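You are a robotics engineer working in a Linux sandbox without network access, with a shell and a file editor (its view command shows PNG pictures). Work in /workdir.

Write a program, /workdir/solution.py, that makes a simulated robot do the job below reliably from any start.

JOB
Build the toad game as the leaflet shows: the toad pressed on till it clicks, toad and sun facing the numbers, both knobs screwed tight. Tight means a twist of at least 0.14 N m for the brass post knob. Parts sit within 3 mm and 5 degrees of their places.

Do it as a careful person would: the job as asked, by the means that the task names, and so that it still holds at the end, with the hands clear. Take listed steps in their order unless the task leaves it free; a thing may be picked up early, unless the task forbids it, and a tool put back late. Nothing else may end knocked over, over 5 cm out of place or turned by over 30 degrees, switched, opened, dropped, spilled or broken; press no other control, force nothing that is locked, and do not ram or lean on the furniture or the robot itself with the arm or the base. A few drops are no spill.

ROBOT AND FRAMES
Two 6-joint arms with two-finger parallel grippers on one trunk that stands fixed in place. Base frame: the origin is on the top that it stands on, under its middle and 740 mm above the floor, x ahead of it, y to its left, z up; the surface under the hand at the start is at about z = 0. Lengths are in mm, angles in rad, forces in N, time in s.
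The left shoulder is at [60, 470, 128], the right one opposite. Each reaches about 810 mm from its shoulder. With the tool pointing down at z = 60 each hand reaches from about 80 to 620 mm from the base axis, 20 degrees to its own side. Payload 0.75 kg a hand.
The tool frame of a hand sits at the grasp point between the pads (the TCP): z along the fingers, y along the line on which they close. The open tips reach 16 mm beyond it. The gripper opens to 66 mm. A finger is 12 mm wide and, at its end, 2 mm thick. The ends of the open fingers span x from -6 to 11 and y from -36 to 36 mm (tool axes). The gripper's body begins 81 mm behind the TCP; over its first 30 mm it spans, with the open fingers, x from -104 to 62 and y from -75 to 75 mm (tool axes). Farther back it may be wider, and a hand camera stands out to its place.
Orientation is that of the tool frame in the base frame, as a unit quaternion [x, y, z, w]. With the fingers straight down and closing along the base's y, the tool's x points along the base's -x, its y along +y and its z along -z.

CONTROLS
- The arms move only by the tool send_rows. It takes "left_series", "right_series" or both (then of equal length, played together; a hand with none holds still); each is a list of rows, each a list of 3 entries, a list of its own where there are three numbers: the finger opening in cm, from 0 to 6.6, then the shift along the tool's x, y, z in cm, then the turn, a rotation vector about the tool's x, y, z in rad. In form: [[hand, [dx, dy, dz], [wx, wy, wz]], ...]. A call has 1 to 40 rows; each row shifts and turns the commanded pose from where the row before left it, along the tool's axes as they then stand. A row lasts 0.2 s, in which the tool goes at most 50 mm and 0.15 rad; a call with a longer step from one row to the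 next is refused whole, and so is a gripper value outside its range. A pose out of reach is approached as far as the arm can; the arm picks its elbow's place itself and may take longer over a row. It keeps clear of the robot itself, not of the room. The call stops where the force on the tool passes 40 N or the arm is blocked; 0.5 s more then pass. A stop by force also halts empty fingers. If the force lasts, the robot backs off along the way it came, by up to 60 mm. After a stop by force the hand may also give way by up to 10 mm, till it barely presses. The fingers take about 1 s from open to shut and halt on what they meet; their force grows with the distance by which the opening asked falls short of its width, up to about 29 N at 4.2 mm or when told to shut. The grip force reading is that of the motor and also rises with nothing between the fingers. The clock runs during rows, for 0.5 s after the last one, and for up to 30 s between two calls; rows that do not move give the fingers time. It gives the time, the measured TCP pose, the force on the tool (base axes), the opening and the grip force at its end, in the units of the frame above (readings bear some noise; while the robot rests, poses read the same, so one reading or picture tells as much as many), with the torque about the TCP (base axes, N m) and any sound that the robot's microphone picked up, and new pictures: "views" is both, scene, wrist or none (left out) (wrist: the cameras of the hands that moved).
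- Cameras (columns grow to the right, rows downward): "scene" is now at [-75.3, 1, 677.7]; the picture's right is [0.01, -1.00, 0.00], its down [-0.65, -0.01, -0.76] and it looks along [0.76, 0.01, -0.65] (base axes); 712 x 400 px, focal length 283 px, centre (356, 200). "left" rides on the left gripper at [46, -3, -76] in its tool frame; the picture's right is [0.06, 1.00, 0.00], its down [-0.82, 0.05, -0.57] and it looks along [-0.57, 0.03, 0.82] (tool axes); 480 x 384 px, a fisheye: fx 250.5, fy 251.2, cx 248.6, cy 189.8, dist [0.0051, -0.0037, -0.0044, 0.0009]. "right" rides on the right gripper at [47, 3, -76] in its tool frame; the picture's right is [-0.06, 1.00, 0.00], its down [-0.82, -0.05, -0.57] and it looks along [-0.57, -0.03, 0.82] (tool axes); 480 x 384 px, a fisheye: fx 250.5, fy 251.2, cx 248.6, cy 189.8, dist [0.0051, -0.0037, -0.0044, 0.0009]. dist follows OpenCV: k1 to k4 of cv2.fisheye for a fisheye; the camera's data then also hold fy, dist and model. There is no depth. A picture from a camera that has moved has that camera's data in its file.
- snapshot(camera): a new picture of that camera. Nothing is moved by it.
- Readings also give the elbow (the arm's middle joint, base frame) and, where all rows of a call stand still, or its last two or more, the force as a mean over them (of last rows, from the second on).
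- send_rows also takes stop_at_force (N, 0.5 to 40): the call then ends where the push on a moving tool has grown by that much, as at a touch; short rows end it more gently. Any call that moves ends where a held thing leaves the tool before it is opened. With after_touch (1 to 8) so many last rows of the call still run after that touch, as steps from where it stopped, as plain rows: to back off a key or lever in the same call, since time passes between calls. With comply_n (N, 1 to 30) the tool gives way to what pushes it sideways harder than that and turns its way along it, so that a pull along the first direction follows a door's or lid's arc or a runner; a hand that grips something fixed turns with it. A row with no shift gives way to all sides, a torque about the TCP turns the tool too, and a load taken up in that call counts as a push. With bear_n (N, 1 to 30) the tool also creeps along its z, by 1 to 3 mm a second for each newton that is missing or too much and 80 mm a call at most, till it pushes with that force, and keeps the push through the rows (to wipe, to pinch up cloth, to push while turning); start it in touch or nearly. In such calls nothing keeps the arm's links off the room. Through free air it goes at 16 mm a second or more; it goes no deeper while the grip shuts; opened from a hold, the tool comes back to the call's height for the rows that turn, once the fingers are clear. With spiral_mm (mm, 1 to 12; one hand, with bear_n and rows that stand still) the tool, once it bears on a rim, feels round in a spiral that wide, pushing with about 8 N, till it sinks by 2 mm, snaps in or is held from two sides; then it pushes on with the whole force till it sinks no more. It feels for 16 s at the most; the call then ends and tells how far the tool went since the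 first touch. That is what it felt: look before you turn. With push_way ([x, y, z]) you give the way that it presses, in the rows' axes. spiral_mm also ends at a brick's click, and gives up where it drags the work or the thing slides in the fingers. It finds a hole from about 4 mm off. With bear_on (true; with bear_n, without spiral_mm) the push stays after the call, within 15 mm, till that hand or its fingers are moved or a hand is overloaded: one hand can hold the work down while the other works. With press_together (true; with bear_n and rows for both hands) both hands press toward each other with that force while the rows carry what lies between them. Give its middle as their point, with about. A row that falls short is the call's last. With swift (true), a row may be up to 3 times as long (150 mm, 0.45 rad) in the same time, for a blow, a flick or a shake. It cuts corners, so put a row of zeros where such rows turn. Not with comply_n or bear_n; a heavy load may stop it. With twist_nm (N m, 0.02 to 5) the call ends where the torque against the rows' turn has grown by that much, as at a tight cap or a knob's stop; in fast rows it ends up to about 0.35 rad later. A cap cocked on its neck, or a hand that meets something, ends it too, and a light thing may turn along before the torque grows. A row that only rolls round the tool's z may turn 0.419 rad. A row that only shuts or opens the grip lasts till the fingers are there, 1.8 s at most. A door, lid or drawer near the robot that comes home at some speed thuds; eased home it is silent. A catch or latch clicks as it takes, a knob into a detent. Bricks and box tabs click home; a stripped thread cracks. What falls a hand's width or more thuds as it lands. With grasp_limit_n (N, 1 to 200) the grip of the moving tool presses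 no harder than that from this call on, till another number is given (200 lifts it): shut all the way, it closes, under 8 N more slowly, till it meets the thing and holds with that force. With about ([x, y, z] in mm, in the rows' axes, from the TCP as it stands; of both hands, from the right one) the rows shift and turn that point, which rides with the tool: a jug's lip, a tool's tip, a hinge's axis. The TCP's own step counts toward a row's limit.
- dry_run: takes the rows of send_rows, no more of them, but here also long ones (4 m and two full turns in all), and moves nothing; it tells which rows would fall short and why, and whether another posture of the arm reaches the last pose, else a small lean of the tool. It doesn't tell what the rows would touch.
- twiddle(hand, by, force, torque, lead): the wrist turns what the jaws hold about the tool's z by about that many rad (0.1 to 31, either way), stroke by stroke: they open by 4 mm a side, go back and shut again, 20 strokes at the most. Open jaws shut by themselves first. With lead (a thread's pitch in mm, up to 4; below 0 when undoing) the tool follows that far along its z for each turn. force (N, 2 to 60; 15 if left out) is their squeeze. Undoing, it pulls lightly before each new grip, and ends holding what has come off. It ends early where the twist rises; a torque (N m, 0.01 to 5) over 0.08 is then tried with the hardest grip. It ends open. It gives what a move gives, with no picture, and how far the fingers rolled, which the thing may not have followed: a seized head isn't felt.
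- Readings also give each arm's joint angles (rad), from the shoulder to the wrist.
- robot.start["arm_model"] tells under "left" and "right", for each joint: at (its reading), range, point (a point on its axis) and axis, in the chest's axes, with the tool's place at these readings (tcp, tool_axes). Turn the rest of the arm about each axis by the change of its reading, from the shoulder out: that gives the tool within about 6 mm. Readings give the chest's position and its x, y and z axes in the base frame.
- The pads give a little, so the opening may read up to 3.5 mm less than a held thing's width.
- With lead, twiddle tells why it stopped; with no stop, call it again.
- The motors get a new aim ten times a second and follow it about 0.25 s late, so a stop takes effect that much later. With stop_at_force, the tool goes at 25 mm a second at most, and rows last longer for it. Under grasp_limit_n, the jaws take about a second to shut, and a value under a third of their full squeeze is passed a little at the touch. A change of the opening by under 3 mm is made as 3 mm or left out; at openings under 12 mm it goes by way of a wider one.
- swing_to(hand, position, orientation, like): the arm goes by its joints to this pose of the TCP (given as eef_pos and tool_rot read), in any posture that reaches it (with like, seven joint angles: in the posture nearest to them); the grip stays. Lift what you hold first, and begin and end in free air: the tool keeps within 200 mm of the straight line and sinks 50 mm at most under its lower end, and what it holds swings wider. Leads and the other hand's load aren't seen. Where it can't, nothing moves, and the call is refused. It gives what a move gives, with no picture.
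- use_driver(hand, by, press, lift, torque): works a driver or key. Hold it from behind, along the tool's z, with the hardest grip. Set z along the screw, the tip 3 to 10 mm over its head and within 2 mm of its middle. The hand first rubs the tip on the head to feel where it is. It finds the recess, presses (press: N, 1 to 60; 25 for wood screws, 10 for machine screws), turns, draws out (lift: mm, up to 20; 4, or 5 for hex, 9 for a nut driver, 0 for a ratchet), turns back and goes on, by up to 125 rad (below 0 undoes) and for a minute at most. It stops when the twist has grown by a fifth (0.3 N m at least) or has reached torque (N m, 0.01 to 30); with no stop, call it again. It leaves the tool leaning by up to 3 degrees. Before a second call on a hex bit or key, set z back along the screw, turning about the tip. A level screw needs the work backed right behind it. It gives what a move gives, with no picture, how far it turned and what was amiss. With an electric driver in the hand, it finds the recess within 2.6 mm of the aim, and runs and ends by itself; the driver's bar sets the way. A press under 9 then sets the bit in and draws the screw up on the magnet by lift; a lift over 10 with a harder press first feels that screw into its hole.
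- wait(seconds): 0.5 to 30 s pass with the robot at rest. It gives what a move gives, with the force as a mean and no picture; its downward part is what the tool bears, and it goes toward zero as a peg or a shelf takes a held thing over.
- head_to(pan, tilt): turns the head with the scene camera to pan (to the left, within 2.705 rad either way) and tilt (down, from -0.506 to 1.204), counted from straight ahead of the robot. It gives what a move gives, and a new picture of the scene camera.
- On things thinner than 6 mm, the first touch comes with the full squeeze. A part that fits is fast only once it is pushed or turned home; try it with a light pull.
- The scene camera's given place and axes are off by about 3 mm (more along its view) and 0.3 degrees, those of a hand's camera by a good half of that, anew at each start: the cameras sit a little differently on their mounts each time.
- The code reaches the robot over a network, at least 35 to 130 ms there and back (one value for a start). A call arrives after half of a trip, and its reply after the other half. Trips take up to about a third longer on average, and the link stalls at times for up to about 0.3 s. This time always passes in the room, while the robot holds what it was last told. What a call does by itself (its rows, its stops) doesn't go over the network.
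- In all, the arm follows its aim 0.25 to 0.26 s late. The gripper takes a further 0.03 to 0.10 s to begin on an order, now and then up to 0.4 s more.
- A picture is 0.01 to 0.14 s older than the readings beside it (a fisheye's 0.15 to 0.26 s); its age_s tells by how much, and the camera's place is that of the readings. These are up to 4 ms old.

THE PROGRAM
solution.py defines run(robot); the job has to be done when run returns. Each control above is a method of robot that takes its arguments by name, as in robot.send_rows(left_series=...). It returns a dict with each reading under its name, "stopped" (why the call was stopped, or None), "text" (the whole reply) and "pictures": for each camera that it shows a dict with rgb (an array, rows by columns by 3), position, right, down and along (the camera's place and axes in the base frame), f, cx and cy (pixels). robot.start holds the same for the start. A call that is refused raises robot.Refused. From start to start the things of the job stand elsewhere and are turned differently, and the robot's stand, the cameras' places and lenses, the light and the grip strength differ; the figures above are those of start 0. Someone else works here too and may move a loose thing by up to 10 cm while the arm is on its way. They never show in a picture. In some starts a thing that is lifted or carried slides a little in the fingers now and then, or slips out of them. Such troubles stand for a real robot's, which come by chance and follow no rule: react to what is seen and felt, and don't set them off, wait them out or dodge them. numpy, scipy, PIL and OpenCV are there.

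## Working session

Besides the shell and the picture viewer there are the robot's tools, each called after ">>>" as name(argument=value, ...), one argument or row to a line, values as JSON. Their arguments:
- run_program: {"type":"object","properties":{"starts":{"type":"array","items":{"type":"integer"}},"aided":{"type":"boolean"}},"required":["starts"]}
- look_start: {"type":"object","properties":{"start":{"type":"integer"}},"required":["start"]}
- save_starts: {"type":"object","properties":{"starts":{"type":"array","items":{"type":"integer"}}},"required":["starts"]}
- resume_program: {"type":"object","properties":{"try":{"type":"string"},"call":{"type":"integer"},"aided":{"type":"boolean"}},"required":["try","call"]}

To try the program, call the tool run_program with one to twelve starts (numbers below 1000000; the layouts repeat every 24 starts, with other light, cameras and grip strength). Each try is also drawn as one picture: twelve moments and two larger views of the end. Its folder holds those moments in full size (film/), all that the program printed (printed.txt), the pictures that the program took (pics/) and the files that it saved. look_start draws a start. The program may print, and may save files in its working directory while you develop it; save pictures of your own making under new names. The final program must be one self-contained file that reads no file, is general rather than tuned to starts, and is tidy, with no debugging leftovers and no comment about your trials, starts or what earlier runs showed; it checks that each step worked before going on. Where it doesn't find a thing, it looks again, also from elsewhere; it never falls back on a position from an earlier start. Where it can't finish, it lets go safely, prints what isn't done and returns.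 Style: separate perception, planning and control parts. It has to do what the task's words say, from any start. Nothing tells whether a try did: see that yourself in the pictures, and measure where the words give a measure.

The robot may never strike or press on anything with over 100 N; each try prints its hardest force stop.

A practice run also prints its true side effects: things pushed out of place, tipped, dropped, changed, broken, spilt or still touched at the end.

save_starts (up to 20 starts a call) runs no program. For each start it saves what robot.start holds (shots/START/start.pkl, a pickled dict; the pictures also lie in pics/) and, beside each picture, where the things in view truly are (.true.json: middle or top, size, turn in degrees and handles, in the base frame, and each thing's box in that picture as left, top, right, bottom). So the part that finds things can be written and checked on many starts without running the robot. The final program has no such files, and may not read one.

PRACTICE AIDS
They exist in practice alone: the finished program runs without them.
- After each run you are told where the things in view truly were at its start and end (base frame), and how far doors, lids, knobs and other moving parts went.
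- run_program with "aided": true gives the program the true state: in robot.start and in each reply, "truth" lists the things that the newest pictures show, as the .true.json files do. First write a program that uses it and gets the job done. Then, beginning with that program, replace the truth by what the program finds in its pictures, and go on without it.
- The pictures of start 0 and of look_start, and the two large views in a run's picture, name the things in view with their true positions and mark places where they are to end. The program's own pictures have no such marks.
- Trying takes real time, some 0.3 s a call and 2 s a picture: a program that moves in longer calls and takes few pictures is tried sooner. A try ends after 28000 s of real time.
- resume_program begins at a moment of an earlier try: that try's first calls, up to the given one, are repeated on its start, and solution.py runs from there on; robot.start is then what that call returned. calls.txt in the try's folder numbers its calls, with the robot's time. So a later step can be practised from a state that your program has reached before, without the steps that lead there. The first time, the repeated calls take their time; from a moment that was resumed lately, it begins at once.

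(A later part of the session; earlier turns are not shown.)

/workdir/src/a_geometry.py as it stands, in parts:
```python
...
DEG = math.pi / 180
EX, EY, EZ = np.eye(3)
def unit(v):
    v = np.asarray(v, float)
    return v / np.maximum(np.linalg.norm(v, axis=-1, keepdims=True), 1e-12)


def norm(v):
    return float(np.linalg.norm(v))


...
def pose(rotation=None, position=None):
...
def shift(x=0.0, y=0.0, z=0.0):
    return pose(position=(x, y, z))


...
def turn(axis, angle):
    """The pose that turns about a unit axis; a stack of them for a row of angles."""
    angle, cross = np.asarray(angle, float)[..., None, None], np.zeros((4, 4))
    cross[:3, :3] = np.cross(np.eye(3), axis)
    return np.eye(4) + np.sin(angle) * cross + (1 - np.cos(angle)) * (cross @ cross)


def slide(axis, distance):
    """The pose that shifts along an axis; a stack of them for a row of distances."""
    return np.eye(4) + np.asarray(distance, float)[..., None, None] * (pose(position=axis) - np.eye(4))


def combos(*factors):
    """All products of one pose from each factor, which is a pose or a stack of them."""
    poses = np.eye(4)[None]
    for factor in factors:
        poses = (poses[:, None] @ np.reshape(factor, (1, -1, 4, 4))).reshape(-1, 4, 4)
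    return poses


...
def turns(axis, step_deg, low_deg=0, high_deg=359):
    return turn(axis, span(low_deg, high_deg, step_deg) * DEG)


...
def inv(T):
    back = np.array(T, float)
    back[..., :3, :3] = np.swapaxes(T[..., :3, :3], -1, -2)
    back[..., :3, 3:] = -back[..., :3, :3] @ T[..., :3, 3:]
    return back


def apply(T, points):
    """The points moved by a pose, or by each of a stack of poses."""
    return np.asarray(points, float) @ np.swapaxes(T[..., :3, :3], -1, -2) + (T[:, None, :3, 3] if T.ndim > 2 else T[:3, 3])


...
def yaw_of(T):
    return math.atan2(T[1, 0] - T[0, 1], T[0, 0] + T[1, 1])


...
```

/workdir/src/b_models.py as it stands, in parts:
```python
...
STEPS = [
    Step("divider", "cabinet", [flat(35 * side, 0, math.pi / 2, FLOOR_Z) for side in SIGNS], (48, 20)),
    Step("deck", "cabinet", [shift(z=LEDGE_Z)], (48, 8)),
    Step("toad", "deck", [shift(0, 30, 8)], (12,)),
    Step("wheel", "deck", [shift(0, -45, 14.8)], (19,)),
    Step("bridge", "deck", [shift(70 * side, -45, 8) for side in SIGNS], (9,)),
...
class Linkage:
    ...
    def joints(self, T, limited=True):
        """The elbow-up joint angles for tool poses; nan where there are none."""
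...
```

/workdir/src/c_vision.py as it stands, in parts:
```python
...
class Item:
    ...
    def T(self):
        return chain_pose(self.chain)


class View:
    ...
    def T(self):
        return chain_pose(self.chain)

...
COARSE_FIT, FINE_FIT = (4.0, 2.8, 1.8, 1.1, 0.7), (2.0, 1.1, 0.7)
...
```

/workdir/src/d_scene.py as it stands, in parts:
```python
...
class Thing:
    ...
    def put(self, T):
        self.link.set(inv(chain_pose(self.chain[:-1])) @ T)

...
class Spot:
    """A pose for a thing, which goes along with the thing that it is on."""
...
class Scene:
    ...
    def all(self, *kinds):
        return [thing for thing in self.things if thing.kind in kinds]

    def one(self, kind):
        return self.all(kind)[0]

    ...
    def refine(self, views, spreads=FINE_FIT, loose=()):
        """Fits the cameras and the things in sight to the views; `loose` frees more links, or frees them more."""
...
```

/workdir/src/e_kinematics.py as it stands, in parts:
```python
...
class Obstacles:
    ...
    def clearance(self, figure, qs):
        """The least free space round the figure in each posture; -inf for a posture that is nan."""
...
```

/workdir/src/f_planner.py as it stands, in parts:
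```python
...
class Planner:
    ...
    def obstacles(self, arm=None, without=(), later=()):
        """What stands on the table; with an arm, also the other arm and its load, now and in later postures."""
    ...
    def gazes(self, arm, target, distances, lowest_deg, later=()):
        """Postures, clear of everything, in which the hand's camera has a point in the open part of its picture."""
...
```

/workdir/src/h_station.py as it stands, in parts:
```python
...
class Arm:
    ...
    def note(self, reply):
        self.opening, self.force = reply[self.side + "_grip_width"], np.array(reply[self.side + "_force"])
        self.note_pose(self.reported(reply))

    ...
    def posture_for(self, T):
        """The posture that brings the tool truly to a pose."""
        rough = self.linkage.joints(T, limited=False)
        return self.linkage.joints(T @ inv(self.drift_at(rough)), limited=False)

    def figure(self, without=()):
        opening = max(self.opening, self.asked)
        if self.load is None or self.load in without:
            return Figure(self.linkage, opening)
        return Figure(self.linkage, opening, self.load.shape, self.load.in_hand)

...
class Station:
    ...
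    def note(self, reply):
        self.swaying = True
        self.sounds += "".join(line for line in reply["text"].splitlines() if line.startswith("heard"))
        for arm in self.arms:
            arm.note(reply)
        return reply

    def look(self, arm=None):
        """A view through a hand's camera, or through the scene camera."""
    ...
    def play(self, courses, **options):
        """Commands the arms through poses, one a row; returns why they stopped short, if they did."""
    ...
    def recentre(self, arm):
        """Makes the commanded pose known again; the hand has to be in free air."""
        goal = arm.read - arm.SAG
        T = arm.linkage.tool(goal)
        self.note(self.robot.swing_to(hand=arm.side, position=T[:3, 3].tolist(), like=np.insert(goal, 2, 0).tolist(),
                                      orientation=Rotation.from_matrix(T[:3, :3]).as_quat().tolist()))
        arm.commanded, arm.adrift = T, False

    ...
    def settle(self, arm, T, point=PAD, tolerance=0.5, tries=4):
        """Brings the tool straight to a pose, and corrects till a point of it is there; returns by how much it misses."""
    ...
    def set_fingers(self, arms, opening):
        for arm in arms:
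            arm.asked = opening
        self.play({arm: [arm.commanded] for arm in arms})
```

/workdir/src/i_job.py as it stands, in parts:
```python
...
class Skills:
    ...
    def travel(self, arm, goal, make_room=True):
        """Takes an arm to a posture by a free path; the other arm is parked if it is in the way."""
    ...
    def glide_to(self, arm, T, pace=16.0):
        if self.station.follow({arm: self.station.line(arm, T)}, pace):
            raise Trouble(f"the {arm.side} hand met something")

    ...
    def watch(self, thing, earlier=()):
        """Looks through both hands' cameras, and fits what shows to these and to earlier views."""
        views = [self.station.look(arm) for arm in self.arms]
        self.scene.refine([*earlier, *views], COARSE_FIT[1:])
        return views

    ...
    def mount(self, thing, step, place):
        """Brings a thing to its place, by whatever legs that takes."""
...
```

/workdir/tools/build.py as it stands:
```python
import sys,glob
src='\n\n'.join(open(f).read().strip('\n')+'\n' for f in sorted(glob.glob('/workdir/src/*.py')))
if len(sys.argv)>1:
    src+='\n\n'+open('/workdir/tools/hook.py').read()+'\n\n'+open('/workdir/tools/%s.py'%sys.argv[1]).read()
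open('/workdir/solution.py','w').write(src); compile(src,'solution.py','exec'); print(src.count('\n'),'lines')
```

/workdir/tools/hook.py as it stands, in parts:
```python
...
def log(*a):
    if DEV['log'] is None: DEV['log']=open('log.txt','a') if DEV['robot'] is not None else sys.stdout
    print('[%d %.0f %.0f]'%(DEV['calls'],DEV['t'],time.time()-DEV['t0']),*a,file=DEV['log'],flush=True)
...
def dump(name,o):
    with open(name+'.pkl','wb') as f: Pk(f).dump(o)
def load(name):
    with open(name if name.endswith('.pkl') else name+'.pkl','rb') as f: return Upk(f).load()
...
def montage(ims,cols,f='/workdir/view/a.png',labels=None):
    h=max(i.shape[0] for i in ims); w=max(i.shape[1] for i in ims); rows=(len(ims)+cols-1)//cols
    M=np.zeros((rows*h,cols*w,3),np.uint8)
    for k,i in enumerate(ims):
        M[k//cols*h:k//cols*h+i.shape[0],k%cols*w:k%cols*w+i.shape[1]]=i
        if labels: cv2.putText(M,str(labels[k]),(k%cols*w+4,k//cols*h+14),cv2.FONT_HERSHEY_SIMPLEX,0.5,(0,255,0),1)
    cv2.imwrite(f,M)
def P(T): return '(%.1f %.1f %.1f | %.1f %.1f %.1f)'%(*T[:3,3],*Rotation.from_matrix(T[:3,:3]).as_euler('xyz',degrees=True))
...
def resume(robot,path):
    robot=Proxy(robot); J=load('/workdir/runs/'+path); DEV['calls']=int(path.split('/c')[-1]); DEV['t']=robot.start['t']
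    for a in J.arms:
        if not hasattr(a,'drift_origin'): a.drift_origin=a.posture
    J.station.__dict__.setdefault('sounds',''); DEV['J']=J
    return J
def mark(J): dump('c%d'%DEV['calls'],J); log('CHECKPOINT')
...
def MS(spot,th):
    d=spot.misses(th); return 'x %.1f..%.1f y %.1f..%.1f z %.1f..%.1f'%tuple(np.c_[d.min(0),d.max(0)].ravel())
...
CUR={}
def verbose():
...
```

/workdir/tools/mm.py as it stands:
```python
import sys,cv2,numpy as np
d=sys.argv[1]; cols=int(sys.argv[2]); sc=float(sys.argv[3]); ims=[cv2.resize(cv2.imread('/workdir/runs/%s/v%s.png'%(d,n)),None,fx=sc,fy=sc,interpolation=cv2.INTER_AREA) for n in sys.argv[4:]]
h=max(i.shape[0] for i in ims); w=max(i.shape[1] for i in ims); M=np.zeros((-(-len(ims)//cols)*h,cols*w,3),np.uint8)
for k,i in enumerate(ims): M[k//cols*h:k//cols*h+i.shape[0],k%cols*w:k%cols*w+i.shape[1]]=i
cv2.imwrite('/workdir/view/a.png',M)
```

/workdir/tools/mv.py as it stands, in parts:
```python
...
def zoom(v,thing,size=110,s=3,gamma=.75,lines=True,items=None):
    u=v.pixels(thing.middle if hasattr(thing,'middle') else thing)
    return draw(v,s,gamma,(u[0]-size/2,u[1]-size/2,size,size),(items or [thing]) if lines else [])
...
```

```bash
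cd /workdir; cat runs/027_start0/log.txt; ls runs/027_start0
```

```text
[758 1029 467] ['(622.6 -444.6 2.2 | -8.0 -0.9 0.3)', '(498.9 -454.4 0.0 | 0.0 0.0 -0.0)']
[758 1029 468] ROUTE knob right fit 3.8 pad[-3  0 12] lean0 w25 (335.1 -113.1 106.0 | 0.0 -0.0 46.0) None
[762 1036 475] sight knob True [0.84 0.93] (622.4 -444.1 0.0 | 0.0 -0.0 0.0)
[765 1039 478] sight knob True [0.84 0.93] (621.4 -445.5 0.0 | 0.0 -0.0 0.1)
[769 1043 482] fingers 0 [25.8]
[772 1046 486] sight knob True [0.84 0.93] (621.6 -444.0 21.8 | -0.4 0.7 0.0)
[772 1046 486] ROUTE knob right fit 0.9 pad[-4  0  9] lean1 w26 (335.1 -113.1 106.0 | 0.0 0.0 31.0) None
[775 1051 495] sight knob True [0.82 0.96] (334.3 -112.4 139.6 | -0.2 2.3 30.8)
[776 1053 499] in hand (1.54 -0.35 -0.63 | -0.51 -1.70 0.24)
[776 1053 499] sight knob True [0.83 0.95] (334.3 -112.7 140.3 | -1.4 3.0 31.1)
[776 1053 499] observed 1 x 0.6..0.9 y -1.7..-1.4 z 33.3..35.3 (0.91 0.06 -2.99 | 1.62 5.53 -0.07)
[776 1053 499] truth [([432.0, 13.0, 59.0], 91.0, 0, [0.0, 117.0]), ([498.0, -455.0, 9.0], 142.0, 0, [0.0, 19.0]), ([335.0, -113.0, 145.0], -100.0, 1, [135.0, 154.0])]
[782 1058 511] watch x -0.3..-0.2 y 0.1..0.2 z 14.4..14.5 | x -0.1..0.0 y -0.0..0.1 z 13.2..14.2 [0.73 0.94]
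[782 1058 511] truth [([432.0, 13.0, 59.0], 91.0, 0, [0.0, 117.0]), ([498.0, -455.0, 9.0], 142.0, 0, [0.0, 19.0]), ([333.0, -112.0, 125.0], -100.0, 4, [115.0, 136.0])]
[782 1058 511] (331.6 -113.0 135.7 | 177.5 3.5 -150.1) (-0.9 -0.6 16.0 | 178.0 -1.8 179.6) [0.91 0.28 1.52 0.02 1.25 0.44]
[782 1058 511] CHECKPOINT
[783 1061 516] lowered (0.93 0.71 -5.06 | 0.01 -0.23 -0.15) [ -7.3 -10.    4.7]
[787 1063 524] watch x -1.0..-1.0 y 0.5..0.6 z 10.0..10.1 | x -1.1..-1.0 y -0.0..0.0 z 9.1..10.4 [0.83 0.97]
[787 1063 524] truth [([432.0, 13.0, 59.0], 91.0, 0, [0.0, 117.0]), ([498.0, -455.0, 9.0], 142.0, 0, [0.0, 19.0]), ([333.0, -113.0, 121.0], -97.0, 0, [112.0, 131.0])]
[787 1063 524] CHECKPOINT
[788 1111 573] REPLY twiddle None | ['fingers rolled: 6.283', 'strokes: 4']
[788 1111 573] (335.3 -111.8 132.8 | 177.7 2.1 -147.4) 66.0
[791 1112 575] watch x 2.2..3.3 y -0.6..0.5 z 8.8..10.0 | x 2.8..3.8 y -0.5..0.6 z 8.0..8.7 [0.5  0.85]
[791 1112 575] truth [([432.0, 13.0, 59.0], 91.0, 0, [0.0, 117.0]), ([498.0, -455.0, 9.0], 142.0, 0, [0.0, 19.0]), ([333.0, -112.0, 120.0], -79.0, 0, [111.0, 130.0])]
[792 1174 634] REPLY twiddle the twist at the wrist rose to the torque asked for | ['fingers rolled: 2.356', 'strokes: 4', 'stopped: the twist at the wrist rose to the torque asked for']
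[792 1174 634] (336.3 -108.4 123.0 | 178.4 2.7 -134.1) 65.8
[795 1176 637] watch x 2.8..3.8 y -0.5..0.6 z 8.0..8.7 | x 0.3..1.7 y -0.6..0.8 z 6.8..7.5 [0.69 0.97]
[795 1176 637] truth [([432.0, 13.0, 59.0], 91.0, 0, [0.0, 117.0]), ([498.0, -455.0, 9.0], 142.0, 0, [0.0, 19.0]), ([333.0, -113.0, 120.0], 150.0, 0, [111.0, 129.0])]
[795 1176 637] CHECKPOINT
c782.pkl
c787.pkl
c795.pkl
calls.txt
film
film.png
log.txt
pics
printed.txt
solution.py
v762.pkl
v762.png
v765.pkl
v765.png
v772.pkl
v772.png
v775.pkl
v775.png
v780.pkl
v780.png
v782.pkl
v782.png
v785.pkl
v785.png
v787.pkl
v787.png
v790.pkl
v790.png
v791.pkl
v791.png
v794.pkl
v794.png
v795.pkl
v795.png
```

```bash
cd /workdir; python3 tools/mm.py 027_start0 2 0.8 782 780 787 785 795 794; ls runs/027_start0/film; tail -8 runs/027_start0/calls.txt; cat runs/027_start0/printed.txt | tail -20
```

```text
00_655s.png
01_690s.png
02_727s.png
03_765s.png
04_809s.png
05_853s.png
06_947s.png
07_996s.png
08_1050s.png
09_1111s.png
10_1174s.png
11_1176s.png
788 1111.1 s twiddle
789 1112.2 s wait
790 1112.2 s snapshot
791 1112.3 s snapshot
792 1174.5 s twiddle
793 1175.5 s wait
794 1175.6 s snapshot
795 1175.7 s snapshot
```

View /workdir/runs/027_start0/film.png

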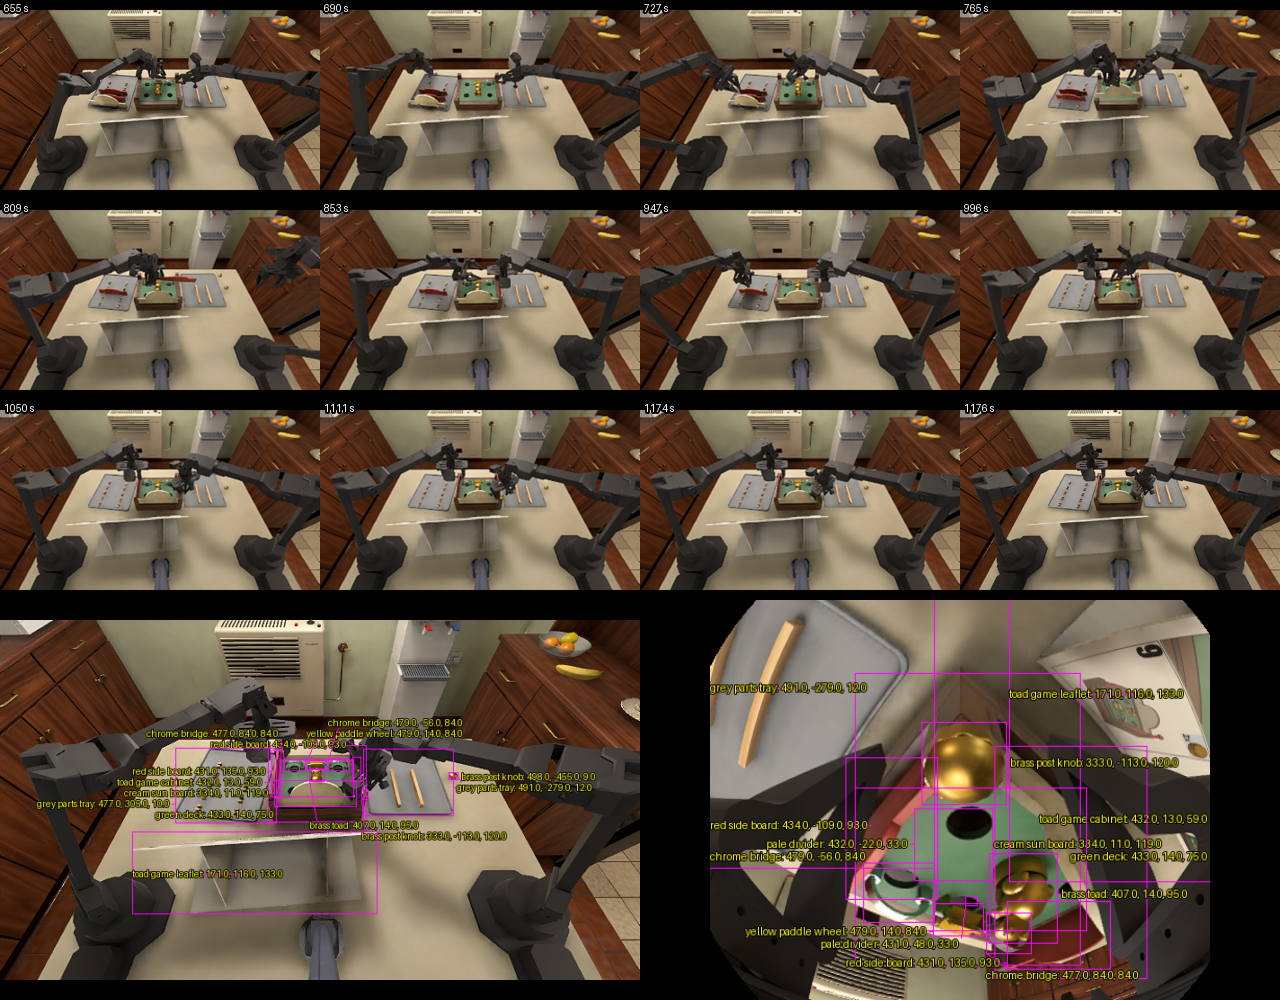

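View /workdir/view/a.png

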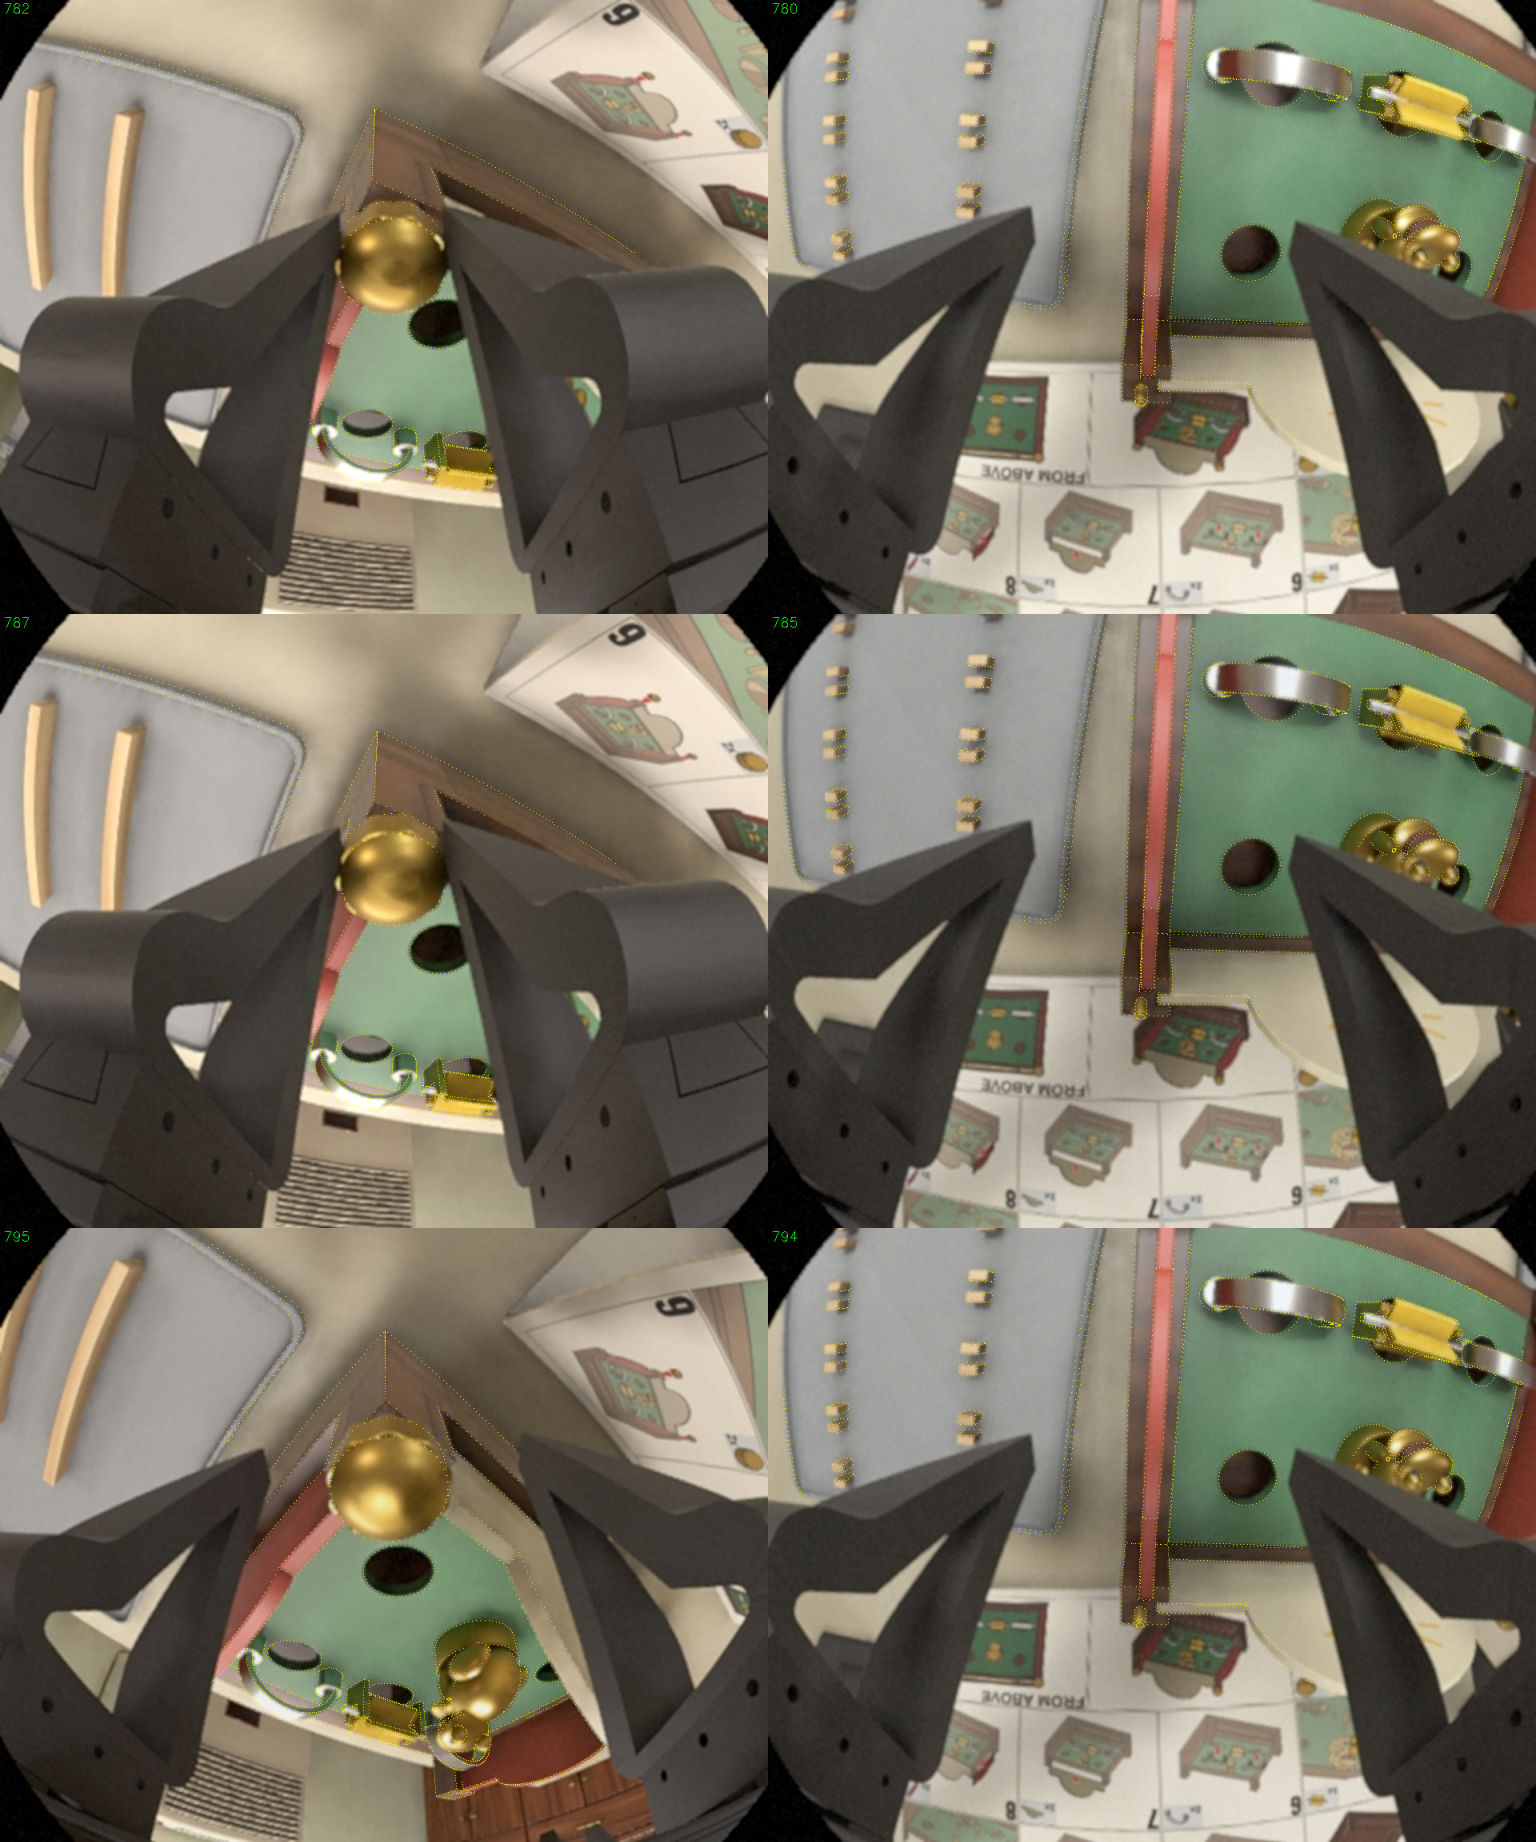

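```bash
cd /workdir; cat > tools/t25.py <<'EOF'
exec(open('/workdir/tools/mv.py').read())
J=load('/workdir/runs/027_start0/c782'); sc=J.scene; pl=J.planner; L,R=J.arms; k=R.load
target=apply(sc.one('cabinet').T@STEPS[7].places[1],(0,0,16)); print(target)
for dist in (96,126,166,220):
    cameras = combos(pose(position=target), turns(EZ, 24), turns(EY, 13, 105, 180), turns(EZ, 30), slide(-EZ, [dist]), turn(EX, -pl.GAZE))
    q=L.linkage.joints(cameras@inv(L.mount.T)); q=q[np.isfinite(q).all(1)&(np.abs(q[:,3])<1.5)]
    a=pl.obstacles(L).clearance(L.figure(),q); b=pl.obstacles().clearance(L.figure(),q)
    print(dist,len(q),(a>22).sum(),(a>10).sum(),(b>22).sum(),np.sort(a)[-5:])
ims=[]
for n in (765,775,787,795):
    v=load('/workdir/runs/027_start0/v%d'%n); th=[i for i in v.items if getattr(i,'kind','')=='knob']; th=min(th,key=lambda t:norm(t.middle-v.T[:3,3]))
    ims.append(zoom(v,th,110,4,lines=False))
montage(ims,4)
EOF
python3 tools/t25.py
```

```text
[ 333.28 -112.01  122.  ]
96 186 0 0 0 [-11.83 -11.53 -10.59  -8.91  -4.92]
126 182 0 0 0 [-9.42 -8.94 -8.28 -7.01 -3.76]
166 186 0 1 4 [ 6.24  6.78  7.13  8.89 10.8 ]
220 175 8 30 49 [24.49 29.37 29.79 31.65 31.68]
```

View /workdir/view/a.png

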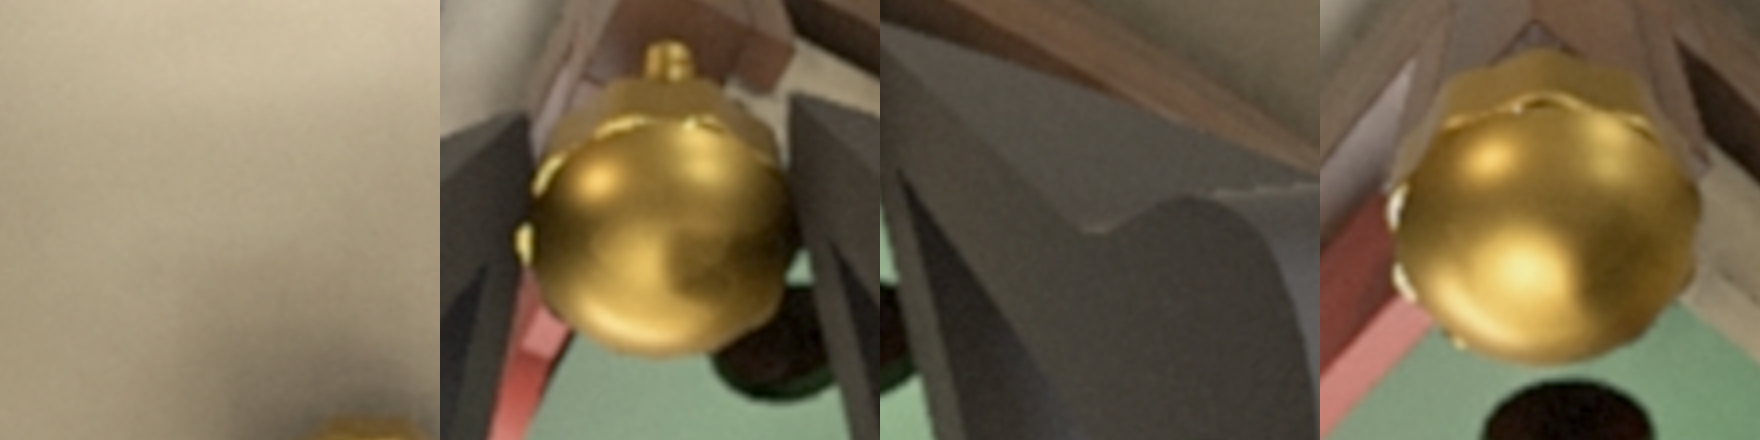

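```bash
cd /workdir; cat > tools/x_knob.py <<'EOF'
verbose()
def TR(): 
    t=DEV['truth']; t=t.get('things',[]) if isinstance(t,dict) else t
    log('truth',[(x['centre'],x['yaw'],x['tilt'],x['foot_top_z']) for x in t if 'knob' in x['name'] or 'cabinet' in x['name']])
@guarded
def run(robot):
    J=resume(robot,'027_start0/c795'); sc=J.scene; st=J.station; L,R=J.arms
    k=[t for t in sc.all('knob') if t.carrier][0]; cab=sc.one('cabinet'); spot=CUR['spot']=Spot(cab,cab.T@STEPS[7].places[1])
    k.put(spot.T@shift(z=4.5)); T0=R.T
    st.recentre(R); J.glide_to(R,R.T@shift(z=-60))
    seen=[]; views=[]
    for n in range(4):
        post=J.planner.gazes(R,k.middle,(105,125,150),0); cams=R.linkage.tool(post)@R.mount.T
        el=np.arcsin(unit(cams[:,:3,3]-k.middle)[:,2]); score=el*3+np.linalg.norm(cams[:,:3,3]-k.middle,axis=1)/100
        if seen: score=score-np.min([np.linalg.norm(cams[:,:3,3]-s,axis=1) for s in seen],0)/60
        i=np.argmin(score); seen.append(cams[i,:3,3]); J.travel(R,post[i]); views.append(st.look(R)); sc.refine(views,COARSE_FIT); log(el[i]/DEG,MS(spot,k)); TR()
    dump('side',(views,k,cab,J))
    k.put(spot.T@shift(z=4.5))
    tool=lambda h:spot.T@turn(EZ,yaw_of(inv(spot.T)@T0@turn(EY,math.pi)))@shift(z=h)@turn(EY,math.pi)
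    st.set_fingers([R],40)
    J.travel(R,R.posture_for(tool(50))); sc.refine([st.look(R)],COARSE_FIT)
    for n in range(3):
        st.settle(R,tool(22-n),tolerance=0.7); sc.refine([st.look(R)],COARSE_FIT); st.settle(R,tool(22-n),tolerance=0.7)
        log('before',P(inv(spot.T)@R.T),R.read); 
        if n==0: mark(J)
        r=st.note(st.robot.twiddle(hand=R.side,by=6.28,force=15,torque=0.16,lead=1.0)); R.adrift=True
        log('after',P(inv(spot.T)@R.T),R.opening,r['right_ft_torque']); J.watch(k); TR()
        st.recentre(R); log('recentred',P(inv(spot.T)@R.T))
    mark(J)
EOF
python3 tools/build.py x_knob
```

```text
2341 lines
```

>>> resume_program(
  try="027_start0",
  call=795,
  aided=true,
)

```text
start 0: the program ran to its end; ended at 1181 s after 3 calls; force stops 0; side effects: none; picture: runs/028_start0/film.png
truly, at the start (base frame, mm): toad game cabinet middle [525.0, 2.0, 59.0], turned 90.0 degrees; cream sun board middle [357.0, 319.0, 58.0], turned 83.0 degrees; red side board middle [402.0, 314.0, 32.0], turned 83.0 degrees; red side board middle [448.0, 309.0, 32.0], turned 83.0 degrees; pale divider middle [494.0, 303.0, 28.0], turned 83.0 degrees; pale divider middle [539.0, 298.0, 28.0], turned 83.0 degrees; green deck middle [433.0, -282.0, 40.0], turned 89.0 degrees; yellow paddle wheel middle [578.0, -283.0, 16.0], turned 89.0 degrees; chrome bridge middle [585.0, 232.0, 23.0], turned 83.0 degrees; chrome bridge middle [627.0, 351.0, 22.0], turned -53.0 degrees; brass toad middle [582.0, -202.0, 34.0], turned 89.0 degrees; brass post knob middle [498.0, -455.0, 9.0], turned 142.0 degrees; brass post knob middle [621.0, -445.0, 9.0], turned -131.0 degrees; toad game leaflet middle [171.0, 116.0, 133.0], turned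 94.0 degrees; grey parts tray middle [483.0, -283.0, 12.0], turned 89.0 degrees; grey parts tray middle [478.0, 305.0, 10.0], turned 83.0 degrees
truly, at the end (base frame, mm): toad game cabinet middle [397.0, -15.0, 64.0], turned 85.0 degrees; cream sun board middle [297.0, -4.0, 124.0], turned 85.0 degrees; red side board middle [387.0, -135.0, 103.0], turned -5.0 degrees; red side board middle [407.0, 108.0, 93.0], turned 175.0 degrees; pale divider middle [393.0, -51.0, 40.0], turned -5.0 degrees; green deck middle [397.0, -14.0, 80.0], turned 85.0 degrees; yellow paddle wheel middle [443.0, -17.0, 90.0], turned 85.0 degrees; chrome bridge middle [436.0, -86.0, 93.0], turned 85.0 degrees; chrome bridge middle [402.0, 60.0, 76.0], turned -63.0 degrees; brass toad middle [371.0, -10.0, 100.0], turned 85.0 degrees; brass post knob middle [498.0, -455.0, 9.0], turned 142.0 degrees; brass post knob middle [286.0, -128.0, 130.0], turned 166.0 degrees; grey parts tray middle [477.0, 305.0, 10.0], turned 83.0 degrees; toad game leaflet middle [170.0, 116.0, 133.0], turned 94.0 degrees; grey parts tray middle [492.0, -282.0, 12.0], turned 90.0 degrees
```

```bash
cd /workdir; cat runs/028_start0/log.txt
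```

```text
[798 1181 220] REPLY send_rows stopped in row 11 (right hand): the held thing left the tool; the commanded pose is now the measured one | ["right joints allow a turn about the tool's z of: [3.142, -2.793]", 'stopped in row 11 (right hand): the held thing left the tool; the commanded pose is now the measured one']
[798 1181 220] Traceback (most recent call last):
  File "solution.py", line 2307, in run
    try: f(robot)
         ~^^^^^^^
  File "solution.py", line 2328, in run
    i=np.argmin(score); seen.append(cams[i,:3,3]); J.travel(R,post[i]); views.append(st.look(R)); sc.refine(views,COARSE_FIT); log(el[i]/DEG,MS(spot,k)); TR()
                                                   ~~~~~~~~^^^^^^^^^^^
  File "solution.py", line 1916, in travel
    raise Trouble(f"the {arm.side} arm was stopped on its way")
<run_path>.Trouble: the right arm was stopped on its way

[798 1181 220] CHECKPOINT
```

```bash
cd /workdir; sed -i 's/    st.recentre(R); J.glide_to(R,R.T@shift(z=-60))/    R.asked=OPEN; st.recentre(R); J.glide_to(R,R.T@shift(z=-60))/; s/lead=1.0)); R.adrift=True/lead=1.0)); R.adrift=True; R.asked=OPEN/' tools/x_knob.py; python3 tools/build.py x_knob
```

```text
2341 lines
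```

>>> resume_program(
  try="027_start0",
  call=795,
  aided=true,
)

```text
start 0: the program ran to its end; ended at 1309 s after 63 calls; force stops 0; side effects: none; picture: runs/029_start0/film.png
truly, at the start (base frame, mm): toad game cabinet middle [525.0, 2.0, 59.0], turned 90.0 degrees; cream sun board middle [357.0, 319.0, 58.0], turned 83.0 degrees; red side board middle [402.0, 314.0, 32.0], turned 83.0 degrees; red side board middle [448.0, 309.0, 32.0], turned 83.0 degrees; pale divider middle [494.0, 303.0, 28.0], turned 83.0 degrees; pale divider middle [539.0, 298.0, 28.0], turned 83.0 degrees; green deck middle [433.0, -282.0, 40.0], turned 89.0 degrees; yellow paddle wheel middle [578.0, -283.0, 16.0], turned 89.0 degrees; chrome bridge middle [585.0, 232.0, 23.0], turned 83.0 degrees; chrome bridge middle [627.0, 351.0, 22.0], turned -53.0 degrees; brass toad middle [582.0, -202.0, 34.0], turned 89.0 degrees; brass post knob middle [498.0, -455.0, 9.0], turned 142.0 degrees; brass post knob middle [621.0, -445.0, 9.0], turned -131.0 degrees; toad game leaflet middle [171.0, 116.0, 133.0], turned 94.0 degrees; grey parts tray middle [483.0, -283.0, 12.0], turned 89.0 degrees; grey parts tray middle [478.0, 305.0, 10.0], turned 83.0 degrees
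truly, at the end (base frame, mm): toad game cabinet middle [407.0, 7.0, 59.0], turned 79.0 degrees; cream sun board middle [311.0, 27.0, 119.0], turned 78.0 degrees; red side board middle [384.0, -112.0, 93.0], turned -11.0 degrees; red side board middle [433.0, 126.0, 93.0], turned 169.0 degrees; pale divider middle [401.0, -27.0, 33.0], turned -11.0 degrees; green deck middle [408.0, 8.0, 75.0], turned 79.0 degrees; yellow paddle wheel middle [453.0, -1.0, 84.0], turned 79.0 degrees; chrome bridge middle [439.0, -69.0, 84.0], turned 79.0 degrees; chrome bridge middle [467.0, 68.0, 84.0], turned -101.0 degrees; brass toad middle [383.0, 13.0, 95.0], turned 79.0 degrees; brass post knob middle [498.0, -455.0, 9.0], turned 142.0 degrees; brass post knob middle [284.0, -95.0, 120.0], turned 30.0 degrees; grey parts tray middle [477.0, 305.0, 10.0], turned 83.0 degrees; toad game leaflet middle [168.0, 117.0, 133.0], turned 93.0 degrees; grey parts tray middle [491.0, -279.0, 12.0], turned 90.0 degrees
```

```bash
cd /workdir; cat runs/029_start0/log.txt
```

```text
[800 1185 9] -2.1712586625457612e-14 x 0.1..0.1 y 0.3..0.3 z 4.4..5.6
[800 1185 9] truth [([432.0, 13.0, 59.0], 91.0, 0, [0.0, 117.0]), ([498.0, -455.0, 9.0], 142.0, 0, [0.0, 19.0]), ([333.0, -113.0, 120.0], 150.0, 0, [111.0, 129.0])]
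[803 1194 19] 25.99999999999992 x -0.3..-0.2 y -0.1..-0.0 z 4.9..5.7
[803 1194 19] truth [([432.0, 13.0, 59.0], 91.0, 0, [0.0, 117.0]), ([498.0, -455.0, 9.0], 142.0, 0, [0.0, 19.0]), ([333.0, -113.0, 120.0], 150.0, 0, [111.0, 129.0])]
[807 1206 31] 25.999999999999986 x 0.0..0.1 y 0.2..0.3 z 5.1..5.8
[807 1206 31] truth [([432.0, 13.0, 59.0], 91.0, 0, [0.0, 117.0]), ([498.0, -455.0, 9.0], 142.0, 0, [0.0, 19.0]), ([333.0, -113.0, 120.0], 150.0, 0, [111.0, 129.0])]
[810 1212 38] 13.00000000000002 x -0.2..-0.1 y -0.0..0.0 z 5.2..5.7
[810 1212 38] truth [([432.0, 13.0, 59.0], 91.0, 0, [0.0, 117.0]), ([498.0, -455.0, 9.0], 142.0, 0, [0.0, 19.0]), ([333.0, -113.0, 120.0], 150.0, 0, [111.0, 129.0])]
[822 1227 53] before (-0.2 -0.0 21.6 | -179.8 -0.1 134.9) [ 0.92  0.34  1.45 -0.    1.34  0.17]
[822 1227 53] CHECKPOINT
[823 1261 108] REPLY twiddle the arm has no room for the strokes | ['fingers rolled: 2.496', 'strokes: 5', 'stopped: the arm has no room for the strokes']
[823 1261 108] after (-3.0 0.1 7.3 | -179.2 -0.6 -31.2) 32.8 [-0.15, -0.11, 0.09]
[826 1262 113] watch x -0.3..-0.2 y -0.3..-0.2 z 4.3..5.4 | x -0.2..0.1 y -0.6..-0.2 z 4.9..5.5 [0.81 0.9 ]
[826 1262 113] truth [([432.0, 13.0, 59.0], 91.0, 0, [0.0, 117.0]), ([498.0, -455.0, 9.0], 142.0, 0, [0.0, 19.0]), ([334.0, -113.0, 120.0], 16.0, 0, [110.0, 129.0])]
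[827 1264 116] recentred (-2.7 0.1 8.3 | -179.4 -0.6 -30.9)
[838 1286 176] before (-12.0 -15.9 26.2 | -179.9 0.6 134.1) [ 0.88  0.33  1.45 -0.    1.35  0.18]
[839 1290 185] REPLY twiddle the jaws are shut, and hold nothing | ['fingers rolled: 0.0', 'strokes: 0', 'stopped: the jaws are shut, and hold nothing']
[839 1290 185] after (2.5 12.5 21.9 | 178.6 -3.2 138.3) 0.0 [0.08, -0.13, 0.02]
[842 1291 190] watch x -2.2..-1.8 y -3.9..-3.5 z 7.4..9.2 | x -2.2..-1.8 y -3.9..-3.5 z 7.4..9.2 [0. 0.]
[842 1291 190] truth [([419.0, 15.0, 59.0], 83.0, 0, [0.0, 117.0]), ([498.0, -455.0, 9.0], 142.0, 0, [0.0, 19.0]), ([304.0, -97.0, 120.0], -55.0, 0, [110.0, 129.0])]
[843 1292 194] recentred (0.9 14.3 22.9 | 178.2 -3.2 138.5)
[853 1302 222] before (-0.1 -1.4 20.5 | 179.9 0.4 136.8) [0.92 0.35 1.45 0.01 1.34 0.18]
[854 1307 231] REPLY twiddle the jaws are shut, and hold nothing | ['fingers rolled: 0.0', 'strokes: 0', 'stopped: the jaws are shut, and hold nothing']
[854 1307 231] after (12.2 18.6 20.7 | 179.0 -0.1 139.5) 0.0 [-0.09, 0.04, -0.03]
[857 1308 234] watch x -2.3..-1.8 y -5.0..-4.5 z 7.7..9.3 | x -1.8..-1.3 y -5.2..-4.7 z 7.2..9.1 [0.52 0.  ]
[857 1308 234] truth [([407.0, 7.0, 59.0], 79.0, 0, [0.0, 117.0]), ([498.0, -455.0, 9.0], 142.0, 0, [0.0, 19.0]), ([284.0, -95.0, 120.0], 30.0, 0, [111.0, 129.0])]
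[858 1309 235] recentred (11.8 17.3 18.7 | 179.3 -0.1 140.1)
[858 1309 235] CHECKPOINT
```

```bash
cd /workdir; cat > tools/t25.py <<'EOF'
exec(open('/workdir/tools/mv.py').read())
ims=[]
views,k,cab,J=load('/workdir/runs/029_start0/side')
for l in (False,True):
  for v in views: ims.append(zoom(v,k,110,4,lines=l,items=[k,cab]))
montage(ims,4)
EOF
python3 tools/t25.py
```

```text
(no output)
```

View /workdir/view/a.png

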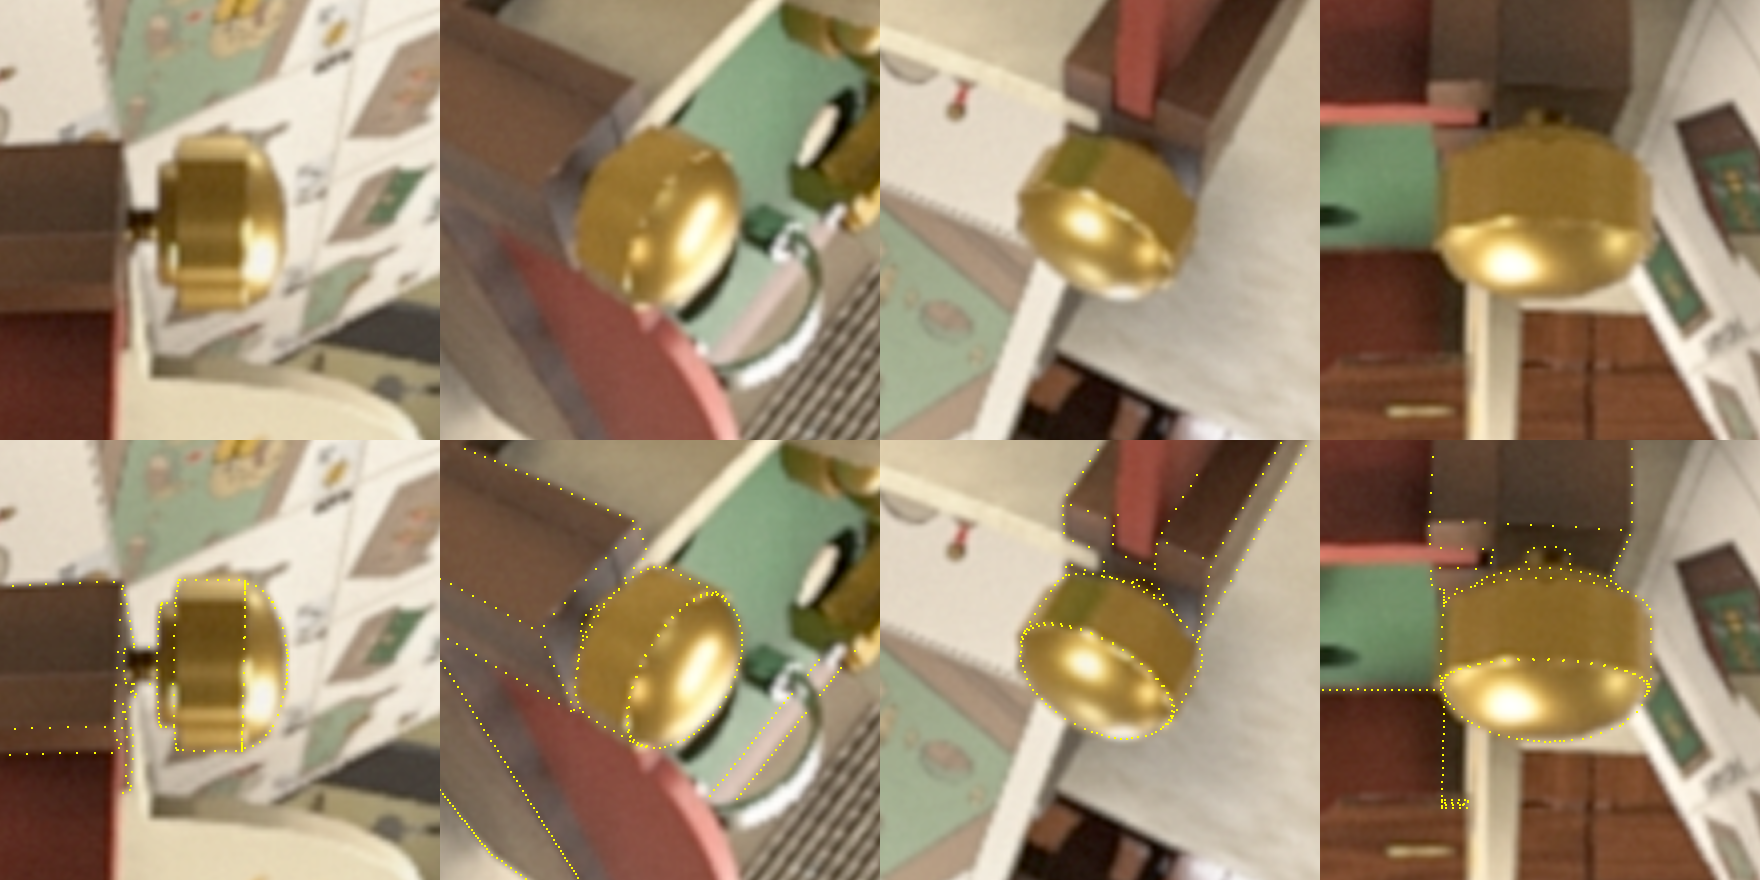

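```bash
cd /workdir; cat > tools/x_knob.py <<'EOF'
verbose()
def TR(): 
    t=DEV['truth']; t=t.get('things',[]) if isinstance(t,dict) else t
    log('truth',[(x['centre'],x['yaw'],x['tilt'],x['foot_top_z']) for x in t if 'knob' in x['name'] and x['centre'][2]>50 or 'cabinet' in x['name']])
@guarded
def run(robot):
    J=resume(robot,'029_start0/c822'); sc=J.scene; st=J.station; L,R=J.arms
    k=[t for t in sc.all('knob') if t.carrier][0]; cab=sc.one('cabinet'); spot=CUR['spot']=Spot(cab,cab.T@STEPS[7].places[1])
    def show(tag): r=DEV['robot'].last; log(tag,P(inv(spot.T)@R.T),'lag',np.round(1000*(R.read-R.linkage.joints(R.commanded,limited=False))),R.opening,r['right_ft_torque'],r['right_force'])
    def roll(a,**o):
        n=math.ceil(abs(a)/0.14); return st.play({R:[R.commanded@turn(EZ,a*(i+1)/n) for i in range(n)]},**o)
    show('start')
    for n in range(3):
        roll(-1.0 if n==0 else -2.8); show('back'); sc.refine([st.look(R)],COARSE_FIT); show('seen'); TR()
        st.set_fingers([R],0); show('shut')
        for i in range(10):
            roll(0.28); show('roll')
            if abs(DEV['robot'].last['right_ft_torque'][2])>0.35: break
        st.set_fingers([R],38); show('open')
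    st.look(R); TR()
    mark(J)
EOF
python3 tools/build.py x_knob
```

```text
2333 lines
```

>>> resume_program(
  try="029_start0",
  call=822,
  aided=true,
)

```text
start 0: the program ran to its end; ended at 1230 s after 3 calls; force stops 0; side effects: none; picture: runs/030_start0/film.png
truly, at the start (base frame, mm): toad game cabinet middle [525.0, 2.0, 59.0], turned 90.0 degrees; cream sun board middle [357.0, 319.0, 58.0], turned 83.0 degrees; red side board middle [402.0, 314.0, 32.0], turned 83.0 degrees; red side board middle [448.0, 309.0, 32.0], turned 83.0 degrees; pale divider middle [494.0, 303.0, 28.0], turned 83.0 degrees; pale divider middle [539.0, 298.0, 28.0], turned 83.0 degrees; green deck middle [433.0, -282.0, 40.0], turned 89.0 degrees; yellow paddle wheel middle [578.0, -283.0, 16.0], turned 89.0 degrees; chrome bridge middle [585.0, 232.0, 23.0], turned 83.0 degrees; chrome bridge middle [627.0, 351.0, 22.0], turned -53.0 degrees; brass toad middle [582.0, -202.0, 34.0], turned 89.0 degrees; brass post knob middle [498.0, -455.0, 9.0], turned 142.0 degrees; brass post knob middle [621.0, -445.0, 9.0], turned -131.0 degrees; toad game leaflet middle [171.0, 116.0, 133.0], turned 94.0 degrees; grey parts tray middle [483.0, -283.0, 12.0], turned 89.0 degrees; grey parts tray middle [478.0, 305.0, 10.0], turned 83.0 degrees
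truly, at the end (base frame, mm): toad game cabinet middle [432.0, 13.0, 59.0], turned 91.0 degrees; cream sun board middle [334.0, 11.0, 119.0], turned 91.0 degrees; red side board middle [434.0, -109.0, 93.0], turned 1.0 degrees; red side board middle [431.0, 135.0, 93.0], turned -179.0 degrees; pale divider middle [432.0, -22.0, 33.0], turned 1.0 degrees; green deck middle [433.0, 14.0, 75.0], turned 91.0 degrees; yellow paddle wheel middle [479.0, 14.0, 84.0], turned 91.0 degrees; chrome bridge middle [479.0, -56.0, 84.0], turned 90.0 degrees; chrome bridge middle [477.0, 84.0, 84.0], turned -89.0 degrees; brass toad middle [407.0, 14.0, 95.0], turned 91.0 degrees; brass post knob middle [498.0, -455.0, 9.0], turned 142.0 degrees; brass post knob middle [333.0, -113.0, 120.0], turned 150.0 degrees; grey parts tray middle [477.0, 305.0, 10.0], turned 83.0 degrees; grey parts tray middle [491.0, -279.0, 12.0], turned 90.0 degrees; toad game leaflet middle [171.0, 116.0, 133.0], turned 94.0 degrees
```

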